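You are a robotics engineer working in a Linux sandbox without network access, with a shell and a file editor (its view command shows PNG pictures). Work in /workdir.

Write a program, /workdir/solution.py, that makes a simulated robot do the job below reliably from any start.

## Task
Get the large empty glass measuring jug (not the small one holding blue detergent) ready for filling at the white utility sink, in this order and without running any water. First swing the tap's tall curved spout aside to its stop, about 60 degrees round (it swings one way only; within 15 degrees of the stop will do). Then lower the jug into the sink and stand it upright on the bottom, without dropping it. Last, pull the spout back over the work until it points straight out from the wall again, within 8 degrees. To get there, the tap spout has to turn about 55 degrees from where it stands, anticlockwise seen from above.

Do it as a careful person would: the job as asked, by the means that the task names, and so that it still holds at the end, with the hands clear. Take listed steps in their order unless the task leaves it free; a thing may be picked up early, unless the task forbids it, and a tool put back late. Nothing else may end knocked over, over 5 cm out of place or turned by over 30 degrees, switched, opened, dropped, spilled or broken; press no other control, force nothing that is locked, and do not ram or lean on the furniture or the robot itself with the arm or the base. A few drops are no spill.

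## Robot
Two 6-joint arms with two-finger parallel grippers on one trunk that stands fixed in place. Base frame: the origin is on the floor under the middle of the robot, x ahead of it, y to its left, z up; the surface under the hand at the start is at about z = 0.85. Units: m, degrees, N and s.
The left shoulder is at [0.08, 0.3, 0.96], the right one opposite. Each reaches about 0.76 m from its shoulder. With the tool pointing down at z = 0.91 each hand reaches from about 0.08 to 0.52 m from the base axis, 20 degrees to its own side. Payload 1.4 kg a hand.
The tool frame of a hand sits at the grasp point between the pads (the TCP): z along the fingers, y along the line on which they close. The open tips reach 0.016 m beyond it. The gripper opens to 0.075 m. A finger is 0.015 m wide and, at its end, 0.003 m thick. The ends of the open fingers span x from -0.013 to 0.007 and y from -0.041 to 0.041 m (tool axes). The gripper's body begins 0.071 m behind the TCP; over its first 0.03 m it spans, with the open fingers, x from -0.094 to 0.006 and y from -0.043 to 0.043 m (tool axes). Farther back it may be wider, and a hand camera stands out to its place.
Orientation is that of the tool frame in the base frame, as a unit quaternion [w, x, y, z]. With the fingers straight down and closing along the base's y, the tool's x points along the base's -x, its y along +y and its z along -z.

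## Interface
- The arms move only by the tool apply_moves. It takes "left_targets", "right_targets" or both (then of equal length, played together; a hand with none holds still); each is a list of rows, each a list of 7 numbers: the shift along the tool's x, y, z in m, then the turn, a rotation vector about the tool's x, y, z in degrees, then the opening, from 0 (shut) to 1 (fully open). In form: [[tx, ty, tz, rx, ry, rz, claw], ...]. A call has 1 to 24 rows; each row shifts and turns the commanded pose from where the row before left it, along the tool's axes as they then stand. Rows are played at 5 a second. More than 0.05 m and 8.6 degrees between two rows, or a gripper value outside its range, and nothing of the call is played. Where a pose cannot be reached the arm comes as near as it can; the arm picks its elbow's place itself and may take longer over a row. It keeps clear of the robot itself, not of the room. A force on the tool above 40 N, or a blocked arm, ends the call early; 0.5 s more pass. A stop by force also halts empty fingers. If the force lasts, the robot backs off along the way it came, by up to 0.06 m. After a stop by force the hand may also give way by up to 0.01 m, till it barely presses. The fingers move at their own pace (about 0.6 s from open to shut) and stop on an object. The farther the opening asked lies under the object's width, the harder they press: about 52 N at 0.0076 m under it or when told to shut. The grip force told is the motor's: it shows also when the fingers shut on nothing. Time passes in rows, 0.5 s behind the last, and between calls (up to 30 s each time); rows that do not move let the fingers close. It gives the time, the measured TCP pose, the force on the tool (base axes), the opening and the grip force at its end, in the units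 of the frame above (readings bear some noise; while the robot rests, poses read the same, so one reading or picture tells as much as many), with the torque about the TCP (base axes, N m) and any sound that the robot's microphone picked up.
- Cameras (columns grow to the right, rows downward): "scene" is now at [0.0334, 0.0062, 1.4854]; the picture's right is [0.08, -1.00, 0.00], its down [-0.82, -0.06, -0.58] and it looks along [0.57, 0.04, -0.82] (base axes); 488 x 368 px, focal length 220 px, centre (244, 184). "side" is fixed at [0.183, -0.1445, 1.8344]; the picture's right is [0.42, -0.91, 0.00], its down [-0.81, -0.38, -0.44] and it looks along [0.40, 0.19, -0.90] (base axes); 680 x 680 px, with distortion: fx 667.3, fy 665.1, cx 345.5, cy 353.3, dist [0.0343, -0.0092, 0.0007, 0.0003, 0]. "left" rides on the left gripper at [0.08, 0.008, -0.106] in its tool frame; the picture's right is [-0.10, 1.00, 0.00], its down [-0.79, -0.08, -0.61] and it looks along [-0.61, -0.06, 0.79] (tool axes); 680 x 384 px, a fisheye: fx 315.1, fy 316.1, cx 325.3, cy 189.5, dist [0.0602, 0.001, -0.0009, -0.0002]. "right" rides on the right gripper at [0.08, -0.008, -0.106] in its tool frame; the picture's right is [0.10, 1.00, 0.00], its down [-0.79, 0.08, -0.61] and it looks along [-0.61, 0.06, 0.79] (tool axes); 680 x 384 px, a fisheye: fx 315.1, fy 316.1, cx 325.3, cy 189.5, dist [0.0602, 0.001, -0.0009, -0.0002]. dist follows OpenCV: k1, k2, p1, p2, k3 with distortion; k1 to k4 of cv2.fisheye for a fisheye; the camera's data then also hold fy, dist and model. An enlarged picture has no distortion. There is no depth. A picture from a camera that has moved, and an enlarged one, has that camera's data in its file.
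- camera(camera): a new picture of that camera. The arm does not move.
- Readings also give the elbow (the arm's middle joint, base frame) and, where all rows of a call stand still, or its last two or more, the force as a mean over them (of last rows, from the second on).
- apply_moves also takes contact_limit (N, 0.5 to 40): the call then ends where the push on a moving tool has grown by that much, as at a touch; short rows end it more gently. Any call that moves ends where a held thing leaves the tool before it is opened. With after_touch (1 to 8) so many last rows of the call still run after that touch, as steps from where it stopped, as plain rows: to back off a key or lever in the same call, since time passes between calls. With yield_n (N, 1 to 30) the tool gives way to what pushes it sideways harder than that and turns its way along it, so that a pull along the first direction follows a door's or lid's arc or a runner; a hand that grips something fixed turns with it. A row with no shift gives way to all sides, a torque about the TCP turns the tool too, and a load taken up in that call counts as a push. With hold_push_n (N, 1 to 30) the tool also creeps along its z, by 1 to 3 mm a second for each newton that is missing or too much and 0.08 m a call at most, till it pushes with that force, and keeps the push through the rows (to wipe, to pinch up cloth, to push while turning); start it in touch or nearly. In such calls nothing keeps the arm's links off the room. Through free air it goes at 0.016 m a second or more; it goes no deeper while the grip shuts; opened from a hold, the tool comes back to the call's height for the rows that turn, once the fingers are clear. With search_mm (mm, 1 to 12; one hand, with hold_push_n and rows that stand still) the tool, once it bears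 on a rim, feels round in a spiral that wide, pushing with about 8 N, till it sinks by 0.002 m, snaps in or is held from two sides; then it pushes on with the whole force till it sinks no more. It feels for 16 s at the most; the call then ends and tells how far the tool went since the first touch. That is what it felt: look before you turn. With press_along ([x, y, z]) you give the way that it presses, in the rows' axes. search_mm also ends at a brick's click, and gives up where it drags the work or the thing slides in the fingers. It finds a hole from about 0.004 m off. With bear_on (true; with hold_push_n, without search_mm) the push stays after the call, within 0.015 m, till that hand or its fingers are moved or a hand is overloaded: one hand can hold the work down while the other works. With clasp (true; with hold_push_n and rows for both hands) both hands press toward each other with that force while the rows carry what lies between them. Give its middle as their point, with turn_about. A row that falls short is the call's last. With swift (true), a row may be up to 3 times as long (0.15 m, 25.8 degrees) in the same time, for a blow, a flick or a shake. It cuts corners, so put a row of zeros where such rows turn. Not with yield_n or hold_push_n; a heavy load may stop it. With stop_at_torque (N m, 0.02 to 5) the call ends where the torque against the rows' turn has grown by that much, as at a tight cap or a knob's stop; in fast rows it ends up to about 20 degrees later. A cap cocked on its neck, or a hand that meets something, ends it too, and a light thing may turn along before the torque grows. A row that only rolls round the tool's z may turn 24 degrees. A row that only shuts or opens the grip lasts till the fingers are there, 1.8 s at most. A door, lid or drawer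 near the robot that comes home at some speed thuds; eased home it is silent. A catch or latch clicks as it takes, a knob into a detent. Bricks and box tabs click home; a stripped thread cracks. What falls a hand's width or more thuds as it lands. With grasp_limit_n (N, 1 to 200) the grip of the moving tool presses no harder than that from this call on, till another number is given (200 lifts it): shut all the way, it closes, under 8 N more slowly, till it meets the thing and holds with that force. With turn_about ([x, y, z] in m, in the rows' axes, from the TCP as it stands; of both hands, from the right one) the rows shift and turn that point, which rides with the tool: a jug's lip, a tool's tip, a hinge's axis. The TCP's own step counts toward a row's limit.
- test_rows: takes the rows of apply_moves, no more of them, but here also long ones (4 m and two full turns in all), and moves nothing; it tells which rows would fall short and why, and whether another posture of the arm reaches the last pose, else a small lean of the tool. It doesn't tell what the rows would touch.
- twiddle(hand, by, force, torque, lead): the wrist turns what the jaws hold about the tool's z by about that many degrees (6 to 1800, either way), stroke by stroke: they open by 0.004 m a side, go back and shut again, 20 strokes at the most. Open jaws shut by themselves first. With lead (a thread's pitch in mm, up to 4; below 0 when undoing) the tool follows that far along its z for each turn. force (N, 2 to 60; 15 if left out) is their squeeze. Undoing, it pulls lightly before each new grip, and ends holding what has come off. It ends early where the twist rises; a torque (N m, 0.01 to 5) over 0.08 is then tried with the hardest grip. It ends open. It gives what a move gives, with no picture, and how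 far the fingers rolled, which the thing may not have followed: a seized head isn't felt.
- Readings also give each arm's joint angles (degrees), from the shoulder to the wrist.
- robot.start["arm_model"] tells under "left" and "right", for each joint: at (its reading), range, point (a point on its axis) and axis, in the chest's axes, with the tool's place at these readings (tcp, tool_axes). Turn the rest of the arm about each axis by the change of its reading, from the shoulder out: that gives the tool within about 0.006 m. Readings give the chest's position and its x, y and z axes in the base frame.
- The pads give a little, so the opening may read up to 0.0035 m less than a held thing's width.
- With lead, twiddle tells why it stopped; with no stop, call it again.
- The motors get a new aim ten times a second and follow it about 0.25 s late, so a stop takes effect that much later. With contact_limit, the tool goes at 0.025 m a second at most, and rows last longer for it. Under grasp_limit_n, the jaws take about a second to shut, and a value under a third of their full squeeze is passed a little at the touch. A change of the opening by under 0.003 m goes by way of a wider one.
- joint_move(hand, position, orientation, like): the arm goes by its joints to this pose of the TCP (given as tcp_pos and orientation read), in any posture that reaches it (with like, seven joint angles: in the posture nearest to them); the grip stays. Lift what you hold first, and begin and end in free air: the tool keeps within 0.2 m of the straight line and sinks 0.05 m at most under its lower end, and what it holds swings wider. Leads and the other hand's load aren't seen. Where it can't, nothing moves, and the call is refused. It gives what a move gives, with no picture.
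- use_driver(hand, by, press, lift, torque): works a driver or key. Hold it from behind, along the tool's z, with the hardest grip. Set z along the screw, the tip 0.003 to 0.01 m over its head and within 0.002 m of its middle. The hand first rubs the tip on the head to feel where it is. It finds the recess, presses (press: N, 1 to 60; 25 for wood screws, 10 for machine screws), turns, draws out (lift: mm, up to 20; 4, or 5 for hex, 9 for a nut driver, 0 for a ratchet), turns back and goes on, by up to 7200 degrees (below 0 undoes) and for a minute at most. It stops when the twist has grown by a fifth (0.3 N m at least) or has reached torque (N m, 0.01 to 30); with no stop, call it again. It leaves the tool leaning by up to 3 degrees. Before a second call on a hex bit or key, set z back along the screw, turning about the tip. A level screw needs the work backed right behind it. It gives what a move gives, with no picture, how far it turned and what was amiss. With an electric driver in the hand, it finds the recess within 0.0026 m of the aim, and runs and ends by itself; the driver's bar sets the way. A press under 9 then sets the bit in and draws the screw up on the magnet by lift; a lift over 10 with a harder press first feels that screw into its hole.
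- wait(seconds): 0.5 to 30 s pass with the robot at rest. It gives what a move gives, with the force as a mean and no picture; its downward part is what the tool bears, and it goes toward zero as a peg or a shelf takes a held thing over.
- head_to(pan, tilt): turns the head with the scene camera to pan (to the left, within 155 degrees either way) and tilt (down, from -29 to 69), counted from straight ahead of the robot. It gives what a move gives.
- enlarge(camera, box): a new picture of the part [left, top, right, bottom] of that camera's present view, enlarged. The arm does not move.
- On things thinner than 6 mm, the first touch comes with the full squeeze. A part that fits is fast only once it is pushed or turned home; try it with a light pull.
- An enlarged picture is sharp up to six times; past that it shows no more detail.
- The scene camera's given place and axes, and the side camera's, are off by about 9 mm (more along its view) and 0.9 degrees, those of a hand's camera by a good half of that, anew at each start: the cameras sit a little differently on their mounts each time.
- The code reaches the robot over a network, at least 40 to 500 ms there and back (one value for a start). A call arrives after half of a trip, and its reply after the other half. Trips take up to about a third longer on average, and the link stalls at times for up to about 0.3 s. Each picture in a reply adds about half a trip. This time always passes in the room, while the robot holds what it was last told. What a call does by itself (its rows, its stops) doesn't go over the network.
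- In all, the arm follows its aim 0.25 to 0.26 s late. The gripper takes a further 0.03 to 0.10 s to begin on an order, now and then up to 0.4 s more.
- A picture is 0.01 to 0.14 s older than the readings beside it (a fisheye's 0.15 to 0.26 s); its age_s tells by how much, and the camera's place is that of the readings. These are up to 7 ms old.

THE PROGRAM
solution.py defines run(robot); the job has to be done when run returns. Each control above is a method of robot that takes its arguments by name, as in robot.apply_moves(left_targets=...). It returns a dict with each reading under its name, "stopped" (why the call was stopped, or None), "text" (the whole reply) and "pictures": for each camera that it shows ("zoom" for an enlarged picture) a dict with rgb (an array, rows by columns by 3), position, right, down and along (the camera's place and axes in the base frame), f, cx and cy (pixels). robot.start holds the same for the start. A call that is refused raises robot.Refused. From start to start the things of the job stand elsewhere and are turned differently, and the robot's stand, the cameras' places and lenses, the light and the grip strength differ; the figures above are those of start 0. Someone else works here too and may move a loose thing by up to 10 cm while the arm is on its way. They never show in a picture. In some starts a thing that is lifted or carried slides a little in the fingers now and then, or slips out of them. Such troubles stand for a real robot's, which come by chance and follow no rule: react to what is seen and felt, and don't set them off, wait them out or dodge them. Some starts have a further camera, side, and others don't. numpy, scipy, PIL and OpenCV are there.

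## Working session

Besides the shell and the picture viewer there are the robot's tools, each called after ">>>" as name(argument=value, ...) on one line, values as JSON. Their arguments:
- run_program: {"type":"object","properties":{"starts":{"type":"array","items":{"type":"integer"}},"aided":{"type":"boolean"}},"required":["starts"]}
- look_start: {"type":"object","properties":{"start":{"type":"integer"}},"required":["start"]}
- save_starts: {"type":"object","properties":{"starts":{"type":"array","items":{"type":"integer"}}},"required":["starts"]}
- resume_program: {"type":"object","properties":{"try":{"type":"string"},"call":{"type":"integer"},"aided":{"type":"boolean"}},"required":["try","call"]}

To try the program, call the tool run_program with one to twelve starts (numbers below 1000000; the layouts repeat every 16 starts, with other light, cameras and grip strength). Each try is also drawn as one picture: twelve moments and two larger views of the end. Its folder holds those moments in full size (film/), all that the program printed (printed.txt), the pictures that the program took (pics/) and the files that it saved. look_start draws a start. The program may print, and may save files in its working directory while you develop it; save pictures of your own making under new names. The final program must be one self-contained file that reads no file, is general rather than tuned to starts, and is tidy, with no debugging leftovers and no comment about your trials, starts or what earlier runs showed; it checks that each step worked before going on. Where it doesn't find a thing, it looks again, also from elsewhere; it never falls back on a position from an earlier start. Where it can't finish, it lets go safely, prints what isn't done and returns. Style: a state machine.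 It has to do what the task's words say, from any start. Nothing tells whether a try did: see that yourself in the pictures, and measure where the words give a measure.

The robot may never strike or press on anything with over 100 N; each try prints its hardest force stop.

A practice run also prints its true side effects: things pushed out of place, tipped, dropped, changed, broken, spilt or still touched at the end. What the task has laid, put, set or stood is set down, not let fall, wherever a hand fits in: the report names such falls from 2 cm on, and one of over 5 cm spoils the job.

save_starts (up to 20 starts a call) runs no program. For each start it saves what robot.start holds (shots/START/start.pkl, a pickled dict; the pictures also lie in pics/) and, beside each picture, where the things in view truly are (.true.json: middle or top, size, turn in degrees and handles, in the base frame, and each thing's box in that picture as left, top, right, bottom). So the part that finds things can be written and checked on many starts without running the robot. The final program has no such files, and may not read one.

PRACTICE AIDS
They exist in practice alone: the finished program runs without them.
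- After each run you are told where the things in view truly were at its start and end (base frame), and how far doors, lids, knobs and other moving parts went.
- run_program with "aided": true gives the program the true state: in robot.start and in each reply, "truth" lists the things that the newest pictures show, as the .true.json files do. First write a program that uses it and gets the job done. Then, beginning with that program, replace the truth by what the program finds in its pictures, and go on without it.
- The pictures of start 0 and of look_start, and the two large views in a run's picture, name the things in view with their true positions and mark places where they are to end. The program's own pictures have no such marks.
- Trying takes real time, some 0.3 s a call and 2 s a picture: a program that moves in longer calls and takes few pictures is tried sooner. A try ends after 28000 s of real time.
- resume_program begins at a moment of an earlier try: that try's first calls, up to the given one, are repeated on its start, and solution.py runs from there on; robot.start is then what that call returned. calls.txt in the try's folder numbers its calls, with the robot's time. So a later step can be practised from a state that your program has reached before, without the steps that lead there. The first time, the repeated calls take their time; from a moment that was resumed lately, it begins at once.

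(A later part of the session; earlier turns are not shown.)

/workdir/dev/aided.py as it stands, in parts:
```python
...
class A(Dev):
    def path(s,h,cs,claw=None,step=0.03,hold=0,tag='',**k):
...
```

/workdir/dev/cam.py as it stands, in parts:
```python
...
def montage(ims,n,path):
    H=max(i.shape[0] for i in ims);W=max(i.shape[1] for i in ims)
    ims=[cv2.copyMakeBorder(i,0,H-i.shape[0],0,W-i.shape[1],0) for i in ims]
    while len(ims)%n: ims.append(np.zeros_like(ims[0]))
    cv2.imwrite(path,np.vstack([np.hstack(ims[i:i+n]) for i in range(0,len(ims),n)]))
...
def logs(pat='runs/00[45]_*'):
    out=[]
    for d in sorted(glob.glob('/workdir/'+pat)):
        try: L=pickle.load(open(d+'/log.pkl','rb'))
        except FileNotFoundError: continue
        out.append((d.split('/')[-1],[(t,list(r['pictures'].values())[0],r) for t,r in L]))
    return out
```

View /workdir/m.png

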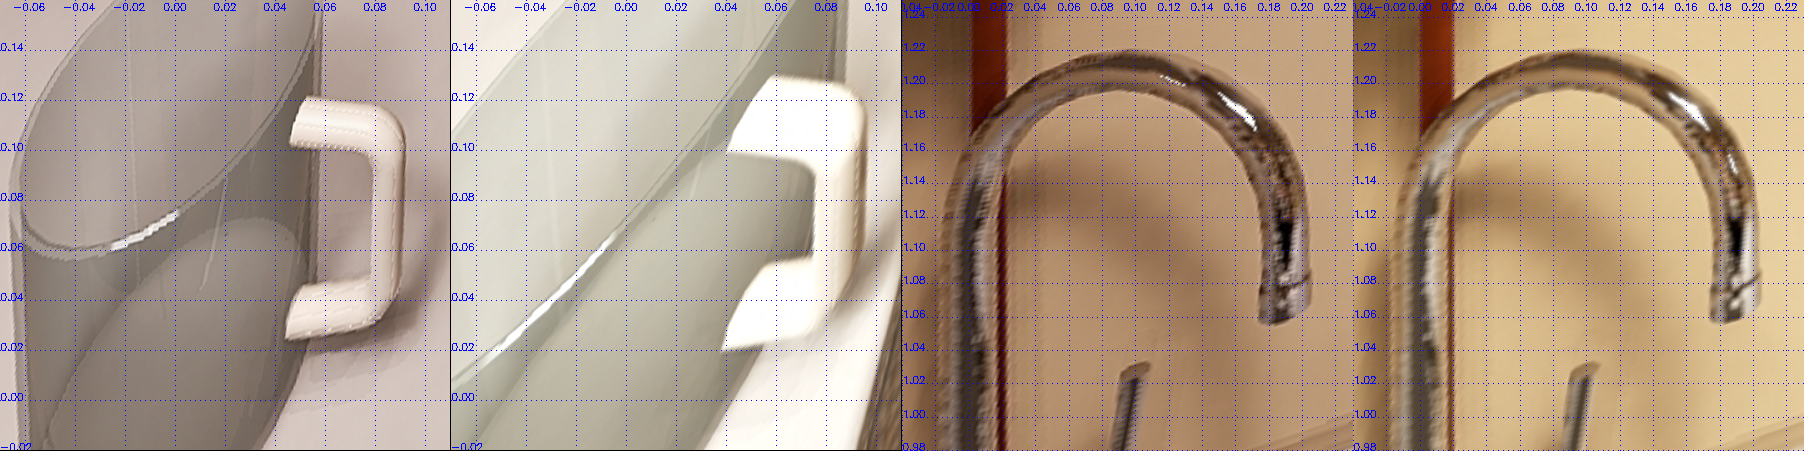

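```bash
cd /workdir && ls -la . dev runs && cat dev/kin.py dev/base.py
```

```text
.:
total 12864
drwxr-xr-x  8 agent agent    4096 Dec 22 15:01 .
drwxr-xr-x 22 root  root     4096 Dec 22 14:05 ..
drwxr-xr-x  2 agent agent    4096 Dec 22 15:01 __pycache__
drwxr-xr-x  2 agent agent    4096 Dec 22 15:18 dev
-rw-r--r--  1 agent agent  966512 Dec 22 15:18 m.png
-rw-r--r--  1 agent agent 2718360 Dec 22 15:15 m2.png
-rw-r--r--  1 agent agent 4299944 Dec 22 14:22 m_scene.png
-rw-r--r--  1 agent agent 5140413 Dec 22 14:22 m_side.png
drwxr-xr-x  2 agent agent    4096 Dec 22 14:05 pics
drwxr-xr-x 11 agent agent    4096 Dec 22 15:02 runs
drwxr-xr-x 18 agent agent    4096 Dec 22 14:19 shots
-rw-r--r--  1 agent agent   11020 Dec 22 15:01 solution.py
drwxr-xr-x  3 agent agent    4096 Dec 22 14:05 start0

dev:
total 52
drwxr-xr-x 2 agent agent 4096 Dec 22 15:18 .
drwxr-xr-x 8 agent agent 4096 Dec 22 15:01 ..
-rw-r--r-- 1 agent agent 2142 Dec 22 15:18 E.pkl
-rw-r--r-- 1 agent agent 6566 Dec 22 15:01 aided.py
-rw-r--r-- 1 agent agent 2616 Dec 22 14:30 base.py
-rw-r--r-- 1 agent agent 1149 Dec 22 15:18 c2.py
-rw-r--r-- 1 agent agent 3902 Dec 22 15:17 calib.py
-rw-r--r-- 1 agent agent 2390 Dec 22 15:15 cam.py
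-rw-r--r-- 1 agent agent 1838 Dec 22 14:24 kin.py
-rw-r--r-- 1 agent agent  722 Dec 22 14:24 t1.py
-rw-r--r-- 1 agent agent 7643 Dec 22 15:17 vis.py

runs:
total 44
drwxr-xr-x 11 agent agent 4096 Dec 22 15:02 .
drwxr-xr-x  8 agent agent 4096 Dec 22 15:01 ..
drwxr-xr-x  4 agent agent 4096 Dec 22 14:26 002_start0
drwxr-xr-x  4 agent agent 4096 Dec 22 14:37 003_start0
drwxr-xr-x  4 agent agent 4096 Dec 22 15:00 004_start13
drwxr-xr-x  4 agent agent 4096 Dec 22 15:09 005_start1
drwxr-xr-x  4 agent agent 4096 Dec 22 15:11 005_start2
drwxr-xr-x  4 agent agent 4096 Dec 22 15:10 005_start3
drwxr-xr-x  4 agent agent 4096 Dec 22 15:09 005_start4
drwxr-xr-x  4 agent agent 4096 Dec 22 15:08 005_start5
drwxr-xr-x  4 agent agent 4096 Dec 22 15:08 005_start8
import numpy as np
from scipy.spatial.transform import Rotation as Rot
def quat_to_R(q): return Rot.from_quat([q[1],q[2],q[3],q[0]]).as_matrix()
def R_to_quat(R):
    x,y,z,w=Rot.from_matrix(R).as_quat(); return [float(w),float(x),float(y),float(z)]
def rot(axis,a):
    x,y,z=axis; K=np.array([[0,-z,y],[z,0,-x],[-y,x,0]])
    return np.eye(3)+np.sin(a)*K+(1-np.cos(a))*K@K
def tool_R(az,pitch):
    """az: azimuth the fingers lean to, pitch from straight down (deg)"""
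    return rot([0,0,1],np.radians(az))@rot([0,1,0],-np.radians(pitch))@np.diag([-1.,1,-1])
class Chain:
    def __init__(s,start,hand):
        m=start['arm_model'][hand]; c=np.array(start['chest position']); A=np.array(start['chest axes']).T
        s.idx=[i for i,r in enumerate(m['range']) if r[1]>r[0]]
        s.q0=np.array(m['at'])[s.idx]; s.rng=np.array(m['range'])[s.idx]
        s.P=np.array(m['point'])[s.idx]@A.T+c; ax=np.array(m['axis'])[s.idx]@A.T
        s.ax=ax/np.linalg.norm(ax,axis=1)[:,None]
        s.tcp=A@np.array(m['tcp'])+c; s.R=Rot.from_matrix(A@np.array(m['tool_axes']).T).as_matrix()
    def fk(s,q):
        R=np.eye(3); t=np.zeros(3); P=[];W=[]
        for p,a,d in zip(s.P,s.ax,np.radians(np.asarray(q)-s.q0)):
            P.append(R@p+t); W.append(R@a)
            r=rot(a,d); t=t+R@(p-r@p); R=R@r
        return R@s.tcp+t,R@s.R,np.array(P),np.array(W)
    def ik(s,p,R,q=None,n=60):
        q=np.array(s.q0 if q is None else q,float)
        for i in range(n):
            t,Rt,P,W=s.fk(q)
            e=np.r_[p-t,0.25*Rot.from_matrix(R@Rt.T).as_rotvec()]
            if np.linalg.norm(e)<1e-4: break
            J=np.vstack([np.cross(W,t-P).T,0.25*W.T])
            d=np.degrees(J.T@np.linalg.solve(J@J.T+1e-4*np.eye(6),e))
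            q=np.clip(q+d*min(1,20/np.abs(d).max()),s.rng[:,0],s.rng[:,1])
        return q,np.linalg.norm(e)
import pickle
np.set_printoptions(precision=4,suppress=True,linewidth=150)
LOG=[]
def rows(p0,R0,p1,R1,claw,step=0.03,turn=6):
    rv=Rot.from_matrix(R0.T@R1).as_rotvec()
    n=int(max(1,np.ceil(np.linalg.norm(p1-p0)/step),np.ceil(np.degrees(np.linalg.norm(rv))/turn)))
    out=[];R=R0
    for i in range(n):
        out.append([*map(float,R.T@(p1-p0)/n),*map(float,np.degrees(rv/n)),claw]); R=R@Rot.from_rotvec(rv/n).as_matrix()
    return out
class Dev:
    def __init__(s,robot):
        s.r=robot; st=robot.start; s.last=st
        s.cmd={h:(np.array(st[h+'_tcp_pos']),quat_to_R(st[h+'_orientation'])) for h in('left','right')}
        s.claw={'left':1,'right':1}; s.T={t['name']:t for t in st.get('truth',[])}; s.n=0
    def go(s,h,p=None,R=None,claw=None,step=0.03,turn=6,hold=0,tag='',**k):
        p=s.cmd[h][0] if p is None else np.array(p,float); R=s.cmd[h][1] if R is None else R
        if claw is not None: s.claw[h]=claw
        rw=rows(*s.cmd[h],p,R,s.claw[h],step,turn)+[[0,0,0,0,0,0,s.claw[h]]]*hold; s.cmd[h]=(p,R)
        for i in range(0,len(rw),24):
            r=s.r.apply_moves(**{h+'_targets':rw[i:i+24]},**k); s.n+=1
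            if r['stopped']: break
        s.last=r
        e=Rot.from_matrix(quat_to_R(r[h+'_orientation'])@R.T).as_rotvec(degrees=True)
        print(s.n,tag,h,'cmd',p,'err',np.array(r[h+'_tcp_pos'])-p,np.round(e,1),'F',r[h+'_contact_force'],r.get(h+'_mean force'),'w',r[h+'_width'],r[h+'_grasp_force'],'t',r['time_s'],r['stopped'] or '',[ (k,v) for k,v in r.items() if 'sound' in k or 'heard' in k])
        if r['stopped']: s.cmd[h]=(np.array(r[h+'_tcp_pos']),quat_to_R(r[h+'_orientation']))
        return r
    def pic(s,cam='scene',box=None,tag=''):
        r=s.r.camera(camera=cam) if box is None else s.r.enlarge(camera=cam,box=[int(b) for b in box]); s.n+=1
        for t in r.get('truth',[]): s.T[t['name']]=t
        LOG.append((tag,dict(r,last={k:v for k,v in s.last.items() if k!='pictures'},T=dict(s.T),cmd=dict(s.cmd))))
        return list(r['pictures'].values())[0]
    def zoom(s,P,k=4,tag=''):
        c=s.scene; d=np.array(P)-c['position']; z=d@c['along']; u=c['cx']+c['f']*(d@c['right'])/z; v=c['cy']+c['f']*(d@c['down'])/z
        w,h=244/k,184/k; u=np.clip(u,w,488-w); v=np.clip(v,h,368-h)
        return s.pic('scene',[u-w,v-h,u+w,v+h],tag)
    def head(s,pan,tilt):
        s.r.head_to(pan=pan,tilt=tilt); s.n+=1; s.scene=s.pic('scene',tag='head')
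    def jug(s,tag=''):
        j=s.T['measuring jug']; print('   JUG',tag,j['centre'],'yaw',j['yaw'],'tilt',j['tilt'],j['foot_top_z']); return j
    def save(s): pickle.dump(LOG,open('log.pkl','wb'))
```

```bash
cd /workdir && cat dev/aided.py
```

```text
BASE={'left':np.array([0.06,0.3]),'right':np.array([0.06,-0.3])}
def cart(h,c):
    b,r,z,pt=c; return np.r_[BASE[h]+r*np.array([np.cos(np.radians(b)),np.sin(np.radians(b))]),z],tool_R(b,pt)
def cyl(h,p,pt):
    d=np.array(p[:2])-BASE[h]; return np.array([np.degrees(np.arctan2(d[1],d[0])),np.hypot(*d),p[2],pt])
def ok(c,sl=0.015):
    _,r,z,pt=c; t=np.radians(pt); x=r-0.02-(0.24*np.sin(t)-0.044*np.cos(t)); y=z-0.96+0.24*np.cos(t)+0.044*np.sin(t); d=np.hypot(x,y)
    if d>0.516-sl: return False
    e=np.degrees(np.arctan2(y,x)-np.arccos((d*d+0.252**2-0.264**2)/(2*d*0.252))); return e-pt+76<84
def minpitch(cs,lo=35):
    for pt in range(lo,100):
        if all(ok([*c[:3],pt]) for c in cs): return pt
    return 100
class A(Dev):
    def path(s,h,cs,claw=None,step=0.03,hold=0,tag='',**k):
        if claw is not None: s.claw[h]=claw
        p,R=s.cmd[h]; rw=[]; cur=s.cy.get(h)
        for c in cs:
            c=np.array(c,float)
            if cur is None: pts=[c]
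            else:
                L=np.sqrt((np.radians(c[0]-cur[0])*max(c[1],cur[1]))**2+np.sum((c-cur)[1:3]**2))
                n=int(max(1,np.ceil(L/step),np.ceil(np.hypot(c[0]-cur[0],c[3]-cur[3])/6))); pts=[cur+(c-cur)*(i+1)/n for i in range(n)]
            for q in pts:
                p1,R1=cart(h,q); rw+=rows(p,R,p1,R1,s.claw[h],0.04,8); p,R=p1,R1
            cur=c
        rw+=[[0,0,0,0,0,0,s.claw[h]]]*hold; s.cy[h]=cur; s.cmd[h]=(p,R)
        for i in range(0,len(rw),24):
            r=s.r.apply_moves(**{h+'_targets':rw[i:i+24]},**k); s.n+=1
            if r['stopped']: break
        s.last=r; m=s.meas(h)
        print(s.n,tag,h[0],np.round(cur,3),'err',np.round(m-cur,3),'F',r[h+'_contact_force'],'w',r[h+'_width'],r[h+'_grasp_force'],'t',r['time_s'],r['stopped'] or '',[l for l in r['text'].split('\n') if not l.startswith(('left_','right_','chest','head','time_s','left joints','right joints','stopped'))])
        if r['stopped']: s.cmd[h]=(np.array(r[h+'_tcp_pos']),quat_to_R(r[h+'_orientation'])); s.cy[h]=m
        return r
    def meas(s,h):
        R=quat_to_R(s.last[h+'_orientation']); return cyl(h,s.last[h+'_tcp_pos'],np.degrees(np.arccos(-R[2,2])))
    def settle(s,h,c,tag='settle'):
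        e=np.array(c)-s.meas(h); e[3]=0; return s.path(h,[s.cy[h]+e],tag=tag)
def axis(j): 
    a=np.radians(j['yaw']); return np.array(j['centre'][:2])-0.022*np.array([np.cos(a),np.sin(a)])
def pinch(h,ax,side,zrim,pt):
    c=cyl(h,[*ax,0],pt); th=np.radians(pt); d=np.interp(pt,[30,50,65],[0.022,0.016,0.009])
    back=(d+0.007*np.sin(th))*np.tan(th)+0.007*np.cos(th); front=0.016*np.sin(th)+0.008*np.cos(th)
    return np.array([c[0]+side*np.degrees(np.arcsin(0.046/c[1])),np.sqrt(c[1]**2-0.046**2)+(back-front)/2,zrim-d,pt])
PARK={'right':[-70,0.28,1.10,40],'left':[0,0.22,1.10,40]}
def run(robot):
    D=A(robot); D.cy={}
    for h in ('right','left'):
        p,R=D.cmd[h]; c=cyl(h,p,0); D.go(h,p+[0,0,0.06])
        D.go(h,p+[0,0,0.14],tool_R(0,minpitch([c+[0,0,0.14,0]],0)))
        D.path(h,[[c[0],c[1],1.10,40],PARK[h]],tag='park')
    D.head(-3,42); piv=np.array(D.T['tap spout']['pivot']); ys=piv[1]
    def out(phi): return np.array([piv[0]-0.19*np.cos(np.radians(phi)),ys-0.19*np.sin(np.radians(phi)),1.093])
    def spout(tag): D.zoom([0.80,ys-0.06,1.06],3,'spout'); print('   SPOUT',tag,D.T['tap spout']['now']); return D.T['tap spout']['now']
    D.zoom([0.58,ys,0.8],1.7,'sink'); spout('start')
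    sh=min(BASE,key=lambda h:max(cyl(h,out(f),0)[1] for f in (0,56)))
    def swing(a,b):
        g=lambda f:np.minimum(cyl(sh,out(f),103)+[0,0.004,-0.004,0],[999,0.767,9,999])
        D.path(sh,[g(a)-[0,0.3,0,30],g(a)-[0,0.09,0,0]],claw=0.9,tag='prespout')
        D.path(sh,[g(a)],step=0.015,tag='in')
        D.path(sh,[D.cy[sh]],claw=0,hold=5,grasp_limit_n=20,tag='grip'); 
        D.path(sh,[g(f) for f in np.linspace(a,b,18)[1:]],tag='swing'); D.pic(sh,tag='swung'); print('   SPOUT',D.T['tap spout']['now'])
        D.path(sh,[D.cy[sh]],claw=0.7,hold=3,grasp_limit_n=200,tag='open')
        D.path(sh,[g(b)-[0,0.09,0,0],g(b)-[0,0.3,0,30],PARK[sh]],tag='away')
    swing(0,63); phi=spout('aside')
    def find():
        D.zoom([0.6,ys-0.62,0.88],2.2,'dryer'); j=D.T['measuring jug']; D.zoom(j['centre'],5.5,'jug'); return D.jug('seen')
    def carry(h,dest,zf):
        j=find(); ax=axis(j); b=cyl(h,[*ax,0],0)[0]; side=-1 if np.sin(np.radians(j['yaw']-b))>0 else 1
        g=pinch(h,ax,side,0.98,50); pt=minpitch([g,g+[0,-0.015,0.045,0],g+[0,-0.03,0.07,0]]); g=pinch(h,ax,side,0.98,pt)
        far=np.array([b,max(g[1]-0.12,0.2),1.07,0]); far[3]=minpitch([far])
        D.path(h,[far],claw=0.95,tag='far'); D.pic(h,tag='far'); j=D.jug('far'); g=pinch(h,axis(j),side,0.98,pt)
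        D.path(h,[g+[0,-0.025,0.075,0],g+[0,-0.02,0.05,0]],tag='near'); D.pic(h,tag='near'); j=D.jug('near'); g=pinch(h,axis(j),side,0.98,pt)
        D.path(h,[g],step=0.01,tag='down'); D.settle(h,g); 
        D.path(h,[D.cy[h]],claw=0,hold=4,tag='shut'); zg=D.meas(h)[2]
        lift=0.045 if zf>0.8 else 0.075
        e=pinch(h,dest,side,0.98,pt); e[2]=zg
        r=D.path(h,[g+[0,-0.008,0.03,0],g+[0,-0.03,lift,0]],step=0.012,tag='lift'); D.pic(h,tag='held'); D.jug('lifted')
        if r[h+'_width']<0.002: return False
        r=D.path(h,[e+[0,0,lift,0]],step=0.025,tag='carry'); D.pic(h,tag='held'); D.jug('carried')
        if r[h+'_width']<0.002: return False
        e[2]+=zf-0.85
        if zf<0.8: r=D.path(h,[e+[0,0,0.04,0]],step=0.025,tag='lower'); D.pic(h,tag='held'); D.jug('lowered')
        if r[h+'_width']<0.002: return False
        D.path(h,[e+[0,0,0.01,0]],step=0.008,tag='set')
        for i in range(5):
            z=D.meas(h)[2]; D.path(h,[D.cy[h]-[0,0,0.01,0]],step=0.005,tag='set')
            if z-D.meas(h)[2]<0.003: break
        D.pic(h,tag='set'); D.jug('set'); print('   dz',D.meas(h)[2]-e[2])
        c=D.cy[h].copy(); c[2]=D.meas(h)[2]-0.004
        D.path(h,[c],tag='ease'); D.path(h,[c],claw=0.6,hold=3,tag='open')
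        D.path(h,[c+[0,0,0.06,0]],step=0.012,tag='up'); D.pic(h,tag='left'); D.jug('left')
        D.path(h,[[c[0],c[1],1.06,max(pt,minpitch([[0,c[1],1.06]]))],PARK[h]],tag='park'); return True
    for h,dest,zf in (('right',[0.395,ys-0.437],0.85),('left',[0.65,ys],0.553)):
        for k in range(3):
            if carry(h,dest,zf): break
            c=D.cy[h]; D.path(h,[c],claw=0.9,hold=3); D.path(h,[[c[0],c[1],1.08,max(c[3],minpitch([[0,c[1],1.08]]))],PARK[h]],tag='park')
    D.zoom([0.58,ys,0.8],1.7,'sinkjug'); D.zoom([0.65,ys,0.62],5.5,'jug'); D.jug('final')
    swing(phi,-4); spout('back'); D.save(); print('.'*50)
```

```bash
cd /workdir && cat dev/vis.py dev/calib.py dev/cam.py
```

```text
import cv2
import numpy as np
from scipy.spatial.transform import Rotation

UP = np.array([0.0, 0.0, 1.0])


def unit(v):
    return v / (np.linalg.norm(v, axis=-1, keepdims=True) + 1e-12)


def heading(degrees):
    """Level unit vector(s) at this angle from the base's x."""
    a = np.radians(degrees)
    return np.stack([np.cos(a), np.sin(a), np.zeros_like(a)], -1)


def turned(rotation_vector):
    return Rotation.from_rotvec(np.asarray(rotation_vector, float), degrees=True).as_matrix()


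class View:
    """A picture with its camera and its edges."""

    BINS = 16

    def __init__(self, picture):
        self.rgb = np.asarray(picture["rgb"])
        self.size = np.array(self.rgb.shape[1::-1])
        self.told_eye = np.array(picture["position"], float)
        self.told_axes = np.array([picture[k] for k in ("right", "down", "along")], float)
        self.focal = np.array([picture["f"], picture.get("fy", picture["f"])], float)
        self.centre = np.array([picture["cx"], picture["cy"]], float) - 0.5
        self.fisheye = picture["dist"] if picture.get("model") == "fisheye" else None
        self.mounted(np.zeros(6))
        self.log = cv2.GaussianBlur(np.log(self.rgb.astype(np.float32) + 25), (0, 0), 1.0)
        self.slopes = [cv2.Sobel(self.log, -1, dx, 1 - dx, scale=1 / 8) for dx in (1, 0)]
        steepness = np.sqrt((self.slopes[0] ** 2 + self.slopes[1] ** 2).mean(-1))
        self.grain = 0.003 + 1.5 * float(np.percentile(steepness, 35))

    def mounted(self, error):
        """Correct the camera's place by a shift and a turn in its own axes."""
        self.eye = self.told_eye + error[:3] @ self.told_axes
        self.axes = turned(error[3:]) @ self.told_axes
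        return self

    def project(self, points):
        local = (points - self.eye) @ self.axes.T
        flat, depth = local[..., :2], local[..., 2:]
        if self.fisheye is None:
            return self.centre + self.focal * flat / np.maximum(depth, 1e-3)
        angle = np.arctan2(np.linalg.norm(flat, axis=-1, keepdims=True), depth)
        bent = angle * (1 + sum(k * angle ** (2 * i + 2) for i, k in enumerate(self.fisheye)))
        return self.centre + self.focal * unit(flat) * bent

    def trace(self, outline):
        """Pixels and normals of an outline; the normals point to the side that should be brighter."""
        points, tangents = outline
        pixels = self.project(points)
        along = unit(self.project(points + 1e-3 * tangents) - pixels)
        return pixels, along[..., ::-1] * [-1, 1]

    def shows(self, pixels, margin=2):
        return np.all((pixels >= margin) & (pixels < self.size - margin - 1), -1)

    @staticmethod
    def sample(image, pixels):
        grid = pixels.astype(np.float32)
        return cv2.remap(image, grid[..., 0], grid[..., 1], cv2.INTER_LINEAR, borderMode=cv2.BORDER_REPLICATE)

    def edge_strength(self, sx, sy, nx, ny, reverse):
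        """0 to 1 for an edge across this normal; `reverse` is the worth of one that darkens along it."""
        across, along = sx * nx + sy * ny, sx * ny - sy * nx
        clean = np.maximum(np.sqrt((across ** 2).mean(-1)) - 1.5 * np.sqrt((along ** 2).mean(-1)), 0)
        return clean * np.where(across.sum(-1) > 0, 1.0, reverse), clean

    def survey(self, outline, slack, reverse):
        """Score many placings of an outline at once, allowing `slack` pixels."""
        disc = cv2.getStructuringElement(cv2.MORPH_ELLIPSE, (2 * slack + 1,) * 2)
        maps = []
        for nx, ny, _ in heading(np.arange(self.BINS) * 360 / self.BINS).astype(np.float32):
            signed, clean = self.edge_strength(*self.slopes, nx, ny, reverse)
            worth = (signed * clean / (clean ** 2 + self.grain ** 2)).astype(np.float32)
            maps.append(cv2.GaussianBlur(cv2.dilate(worth, disc), (0, 0), 0.5 * slack))
        pixels, normals = self.trace(outline)
        seen = self.shows(pixels)
        bins = np.rint(np.arctan2(normals[..., 1], normals[..., 0]) * self.BINS / (2 * np.pi)).astype(int)
        at = np.clip(np.rint(pixels), 0, self.size - 1).astype(int)
        worth = np.array(maps)[bins % self.BINS, at[..., 1], at[..., 0]]
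        return np.where(seen, worth, 0.25).mean(-1)

    def nearest_edges(self, pixels, normals, reach, reverse):
        """For each point: the offset along its normal to the likeliest edge, and that edge's worth."""
        offsets = np.arange(-reach - 0.5, reach + 0.6, 0.5)
        line = pixels[:, None] + offsets[:, None] * normals[:, None]
        side = normals[:, None, ::-1] * [-1, 1]
        sx, sy = (np.mean([self.sample(s, line + k * side) for k in (-1.5, 0, 1.5)], 0) for s in self.slopes)
        signed, clean = self.edge_strength(sx, sy, normals[:, :1, None], normals[:, 1:, None], reverse)
        before, here, after = clean[:, :-2], clean[:, 1:-1], clean[:, 2:]
        worth = signed[:, 1:-1] * here / (here ** 2 + self.grain ** 2) * ((here >= before) & (here > after))
        best = np.argmax(worth * here ** 0.2 * np.exp(-0.7 * (offsets[1:-1] / reach) ** 2), 1)
        pick = np.arange(len(pixels)), best
        fine = 0.25 * (before - after)[pick] / np.minimum((before - 2 * here + after)[pick], -1e-9)
        return offsets[1:-1][best] + np.clip(fine, -0.25, 0.25), worth[pick] * self.shows(pixels)


def fit(sketch, guess, spread, reaches, reverse, prior=None):
    """Pull a model onto the pictures' edges.

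    sketch(x) lists (view, pixels, normals). Returns x and, for each entry of the list, the share of its
    visible points that lie on an edge.
    """
    x, spread = np.array(guess, float), np.array(spread, float)
    prior = x.copy() if prior is None else np.array(prior, float)
    for reach in reaches:
        traced = sketch(x)
        offset, worth = np.concatenate([v.nearest_edges(p, n, reach, reverse) for v, p, n in traced], 1)
        pixels, normals = (np.concatenate([entry[i] for entry in traced]) for i in (1, 2))
        slope = np.stack([((np.concatenate([p for _, p, _ in sketch(x + 0.01 * step)]) - pixels) * normals).sum(1)
                          for step in np.diag(spread)], 1) / 0.01
        move, scale = np.zeros(len(x)), float(reach)
        for _ in range(5):
            weight = 0.25 * worth / (1 + ((offset - slope @ move) / scale) ** 2) ** 2
            move = np.linalg.solve(slope.T * weight @ slope + np.eye(len(x)),
                                   slope.T @ (weight * offset) + (prior - x) / spread)
            scale = max(0.6 * scale, 0.3 * reach, 1.2)
        x += move * spread
    shares = []
    for view, pixels, normals in sketch(x):
        seen = view.shows(pixels)
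        shares.append(view.nearest_edges(pixels, normals, 1.5, reverse)[1].sum() / max(seen.sum(), 0.4 * len(seen)))
    return x, shares


def curve(corners, step):
    """Evenly spaced points and tangents along a polyline. Seen from above, the brighter side is on the right."""
    corners = np.asarray(corners, float)
    run = np.r_[0, np.cumsum(np.linalg.norm(np.diff(corners, axis=0), axis=1))]
    count = step if isinstance(step, int) else int(run[-1] / step)
    at = (np.arange(count) + 0.5) * run[-1] / count
    ahead, behind = (np.stack([np.interp(at + d, run, c) for c in corners.T], -1) for d in (5e-4, -5e-4))
    return (ahead + behind) / 2, unit(ahead - behind)


def joined(*outlines):
    return tuple(np.concatenate(part, -2) for part in zip(*outlines))


def tube(spine, radius, eye):
    """Both silhouettes of a tube, brighter outside."""
    points, tangents = spine
    side = radius * unit(np.cross(tangents, eye - points))
    return joined((points + side, tangents), (points - side, -tangents))
import sys; sys.path.insert(0,'/workdir/dev')
from vis import *
import cam
np.set_printoptions(precision=4,suppress=True,linewidth=150)
def undist(p):
    if p.get('model')=='radial':
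        K=np.array([[p['f'],0,p['cx']-.5],[0,p['fy'],p['cy']-.5],[0,0,1]]); p=dict(p,rgb=cv2.undistort(p['rgb'],K,p['dist']),model=None)
    return p
def rrect(x0,x1,hy,r,z):
    pts=[]
    for (cx,cy),a in zip([(x1-r,hy-r),(x0+r,hy-r),(x0+r,-hy+r),(x1-r,-hy+r)],(0,90,180,270)):
        pts+=list(np.array([cx,cy,z])+r*heading(np.linspace(a,a+90,6)))
    return np.array(pts+pts[:1])
G=dict(x0=.326,x1=.8155,hy=.28,r=.036,w=.0085,xb=.922,hl=.277,dx=.601,dr=.045,dy=-.372,db=.9,df=.33,zc=1.112,ze=1.05,tr=.011,R=.095,px=.873,zb=0.96)
K=list(G)
def model(g,ys,eye,phi):
    o=np.array([0,ys,0])
    inner=curve(rrect(g['x0']+g['w'],g['x1']-g['w'],g['hy']-g['w'],g['r']-g['w'],.86)+o,70)
    rr=rrect(g['x0'],g['x1'],g['hy'],g['r'],.86)+o
    outer=curve(rr[5:19][::-1],60)
    ledge=curve(np.array([[.83,g['hl'],.86],[g['xb'],g['hl'],.86],[g['xb'],-g['hl'],.86],[.83,-g['hl'],.86]])+o,30)
    drain=curve(np.array([g['dx'],ys,.552])+g['dr']*heading(np.linspace(0,360,40)),24)
    dryer=curve(np.array([[g['df'],-.8,.85],[g['df'],g['dy'],.85],[g['db'],g['dy'],.85],[g['db'],-.8,.85]])+o,60)
    u=heading(180+phi); p=np.array([g['px'],ys,0]); a=np.radians(np.linspace(0,180,25))[:,None]
    sp=np.vstack([p+UP*g['zb'],p+u*g['R']*(1-np.cos(a))+UP*(g['zc']+g['R']*np.sin(a)),p+2*g['R']*u+UP*g['ze']])
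    return [inner,outer,ledge,drain,dryer,tube(curve(sp,40),g['tr'],eye)]
D=[]
for n,L in cam.logs():
    ys=L[0][2]['T']['tap spout']['pivot'][1]
    D.append((n,ys,[(View(p),r['T']['tap spout']['now'],t) for t,p,r in L if t in('sink','spout')]+[(View(p),r['T']['tap spout']['now'],t) for t,p,r in L if t=='dryer'][:1]))
for s in range(16): D.append((f'side{s}',cam.truth(s)['tap spout']['pivot'][1],[(View(undist(cam.start(s)['pictures']['side'])),0,'side')]))
def sk(g,d,e):
    out=[]
    for v,phi,t in d[2]:
        v.mounted(e); out.append((v,*v.trace(joined(*model(g,d[1],v.eye,phi)))))
    return out
SP=[.006]*3+[.6]*3
E=[]
for d in D:
    v,phi,t=d[2][0]; v.mounted(np.zeros(6)); P,T=joined(*model(G,d[1],v.eye,phi)[:5])
    off=np.array([[a,b,0] for a in np.arange(-.04,.041,.004) for b in np.arange(-.04,.041,.004)])
    sc=v.survey((P+off[:,None],T),2,0.2); o=off[sc.argmax()]
    e0=np.r_[-v.told_axes@o,0,0,0]
    e,sh=fit(lambda e:sk(G,d,e),e0,SP,(6,4,3,2),0.4,np.zeros(6)); E.append(e)
for it in range(5):
    A=np.zeros((len(K),)*2); b=np.zeros(len(K))
    for i,d in enumerate(D):
        E[i],sh=fit(lambda e:sk(G,d,e),E[i],SP,(3,2),0.4,np.zeros(6))
        tr=sk(G,d,E[i]); off,w=np.concatenate([v.nearest_edges(p,n,5 if it<3 else 2.5,0.4) for v,p,n in tr],1); px=np.concatenate([t[1] for t in tr]); nn=np.concatenate([t[2] for t in tr])
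        f=lambda g,e:((np.concatenate([t[1] for t in sk(g,d,e)])-px)*nn).sum(1)
        Jg=np.stack([f(dict(G,**{k:G[k]+1e-4}),E[i])/1e-4 for k in K],1); Je=np.stack([f(G,E[i]+.01*s)/.01 for s in np.diag(SP)],1)
        w=w/(1+(off/(3 if it<3 else 1.2))**2)**2*.25; H=np.linalg.inv(Je.T*w@Je+np.eye(6)); B=Jg.T*w@Je
        A+=Jg.T*w@Jg-B@H@B.T; b+=Jg.T@(w*off)-B@H@(Je.T@(w*off)-E[i]/SP)
    dg=np.linalg.solve(A+np.eye(len(K))*np.array([1e9 if k in('px','zb','ze') else 1e5 for k in K]),b)
    G={k:G[k]+x for k,x in zip(K,dg)}
print({k:round(float(v),4) for k,v in G.items()}); E=np.array(E); print(E[:7]); print(E.mean(0),E.std(0))
import pickle; pickle.dump({d[0]:e for d,e in zip(D,E)},open('/workdir/dev/E.pkl','wb'))
ims=[]
for d,e in list(zip(D,E))[1:3]:
    for v,p,n in [sk(G,d,e)[i] for i in (0,2)]:
        im=cv2.resize(v.rgb[:,:,::-1],None,fx=2,fy=2,interpolation=cv2.INTER_CUBIC)
        for q,m in zip(p,n): cv2.circle(im,tuple(int(x) for x in np.clip(q*2+1,-99,9999)),1,(255,0,0),-1)
        ims.append(im)
cam.montage(ims,2,'/workdir/m.png')
import numpy as np, cv2, pickle, json
def project(c,P):
    d=np.asarray(P,float)-c['position']
    x,y,z=d@c['right'],d@c['down'],d@c['along']
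    m=c.get('model')
    if m=='fisheye':
        r=np.hypot(x,y)+1e-12; t=np.arctan2(r,z); k=c['dist']; t2=t*t
        s=t*(1+t2*(k[0]+t2*(k[1]+t2*(k[2]+t2*k[3]))))/r; u,v=x*s,y*s
    else:
        z=np.maximum(z,1e-3); u,v=x/z,y/z
        if m=='radial':
            k=c['dist']; r2=u*u+v*v; s=1+r2*(k[0]+r2*(k[1]+r2*k[4]))
            u,v=u*s+2*k[2]*u*v+k[3]*(r2+2*u*u),v*s+k[2]*(r2+2*v*v)+2*k[3]*u*v
    return np.stack([c['cx']+c['f']*u,c['cy']+c.get('fy',c['f'])*v],-1)
def ortho(c,z,x0,x1,y0,y1,res=0.001,grid=True):
    xs=np.arange(x1,x0,-res); ys=np.arange(y1,y0,-res)
    X,Y=np.meshgrid(xs,ys,indexing='ij'); uv=project(c,np.dstack([X,Y,np.full_like(X,z)])).astype(np.float32)
    im=cv2.remap(c['rgb'][:,:,::-1].copy(),uv[...,0],uv[...,1],cv2.INTER_CUBIC)
    if grid:
        for x in np.arange(np.ceil(x0*10)/10,x1,0.1):
            r=int(round((x1-x)/res)); im[r:r+1,::6]=(255,0,0); cv2.putText(im,'%.1f'%x,(2,r-2),0,0.4,(255,0,0))
        for y in np.arange(np.ceil(y0*10)/10,y1,0.1):
            r=int(round((y1-y)/res)); im[::6,r:r+1]=(255,0,0); cv2.putText(im,'%.1f'%y,(r+2,12),0,0.4,(255,0,0))
    return im
def start(s): return pickle.load(open(f'/workdir/shots/{s}/start.pkl','rb'))
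def truth(s):
    T={}
    for c in ('scene','side','left','right'):
        try:
            for t in json.load(open(f'/workdir/shots/{s}/pics/000_{c}.true.json'))['things']: T[t['name']]=t
        except FileNotFoundError: pass
    return T
def load(path):
    c={k:(np.array(v) if isinstance(v,list) else v) for k,v in json.load(open(path+'.json')).items()}
    c['rgb']=cv2.imread(path+'.png')[:,:,::-1].copy(); return c
def montage(ims,n,path):
    H=max(i.shape[0] for i in ims);W=max(i.shape[1] for i in ims)
    ims=[cv2.copyMakeBorder(i,0,H-i.shape[0],0,W-i.shape[1],0) for i in ims]
    while len(ims)%n: ims.append(np.zeros_like(ims[0]))
    cv2.imwrite(path,np.vstack([np.hstack(ims[i:i+n]) for i in range(0,len(ims),n)]))
import glob
def logs(pat='runs/00[45]_*'):
    out=[]
    for d in sorted(glob.glob('/workdir/'+pat)):
        try: L=pickle.load(open(d+'/log.pkl','rb'))
        except FileNotFoundError: continue
        out.append((d.split('/')[-1],[(t,list(r['pictures'].values())[0],r) for t,r in L]))
    return out
```

```bash
cd /workdir && cat > dev/v1.py <<'E'
import sys; sys.path.insert(0,'dev')
import cam, numpy as np, cv2
for n,L in cam.logs(): print(n,[t for t,p,r in L])
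ims=[]
for n,L in cam.logs():
    for tag in ('dryer','jug'):
        ims.append([p for t,p,r in L if t==tag][0]['rgb'][:,:,::-1].copy())
ims.append([p for t,p,r in L if t=='head'][0]['rgb'][:,:,::-1].copy())
ims.append([p for t,p,r in L if t=='sinkjug'][0]['rgb'][:,:,::-1].copy())
cam.montage(ims,4,'m.png')
E
python dev/v1.py
```

```text
004_start13 ['head', 'sink', 'spout', 'prespout', 'atspout', 'x', 'swung', 'spout', 'dryer', 'jug', 'far', 'near', 'at', 'shut', 'held', 'held', 'set', 'left', 'dryer', 'jug', 'far', 'near', 'at', 'shut', 'held', 'held', 'held', 'set', 'left', 'sinkjug', 'jug', 'prespout', 'atspout', 'x', 'swung', 'spout']
005_start1 ['head', 'sink', 'spout', 'swung', 'spout', 'dryer', 'jug', 'far', 'near', 'held', 'held', 'set', 'left', 'dryer', 'jug', 'far', 'near', 'held', 'dryer', 'jug', 'far', 'near', 'held', 'held', 'held', 'set', 'left', 'sinkjug', 'jug', 'swung', 'spout']
005_start2 ['head', 'sink', 'spout', 'swung', 'spout', 'dryer', 'jug', 'far', 'near', 'held', 'dryer', 'jug', 'far', 'near', 'held', 'held', 'set', 'left', 'dryer', 'jug', 'far', 'near', 'held', 'held', 'held', 'set', 'left', 'sinkjug', 'jug', 'swung', 'spout']
005_start3 ['head', 'sink', 'spout', 'swung', 'spout', 'dryer', 'jug', 'far', 'near', 'held', 'dryer', 'jug', 'far', 'near', 'held', 'held', 'set', 'left', 'dryer', 'jug', 'far', 'near', 'held', 'held', 'held', 'set', 'left', 'sinkjug', 'jug', 'swung', 'spout']
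005_start4 ['head', 'sink', 'spout', 'swung', 'spout', 'dryer', 'jug', 'far', 'near', 'held', 'dryer', 'jug', 'far', 'near', 'held', 'held', 'set', 'left', 'dryer', 'jug', 'far', 'near', 'held', 'held', 'held', 'set', 'left', 'sinkjug', 'jug', 'swung', 'spout']
005_start5 ['head', 'sink', 'spout', 'swung', 'spout', 'dryer', 'jug', 'far', 'near', 'held', 'held', 'set', 'left', 'dryer', 'jug', 'far', 'near', 'held', 'held', 'held', 'set', 'left', 'sinkjug', 'jug', 'swung', 'spout']
005_start8 ['head', 'sink', 'spout', 'swung', 'spout', 'dryer', 'jug', 'far', 'near', 'held', 'held', 'set', 'left', 'dryer', 'jug', 'far', 'near', 'held', 'held', 'held', 'set', 'left', 'sinkjug', 'jug', 'swung', 'spout']
```

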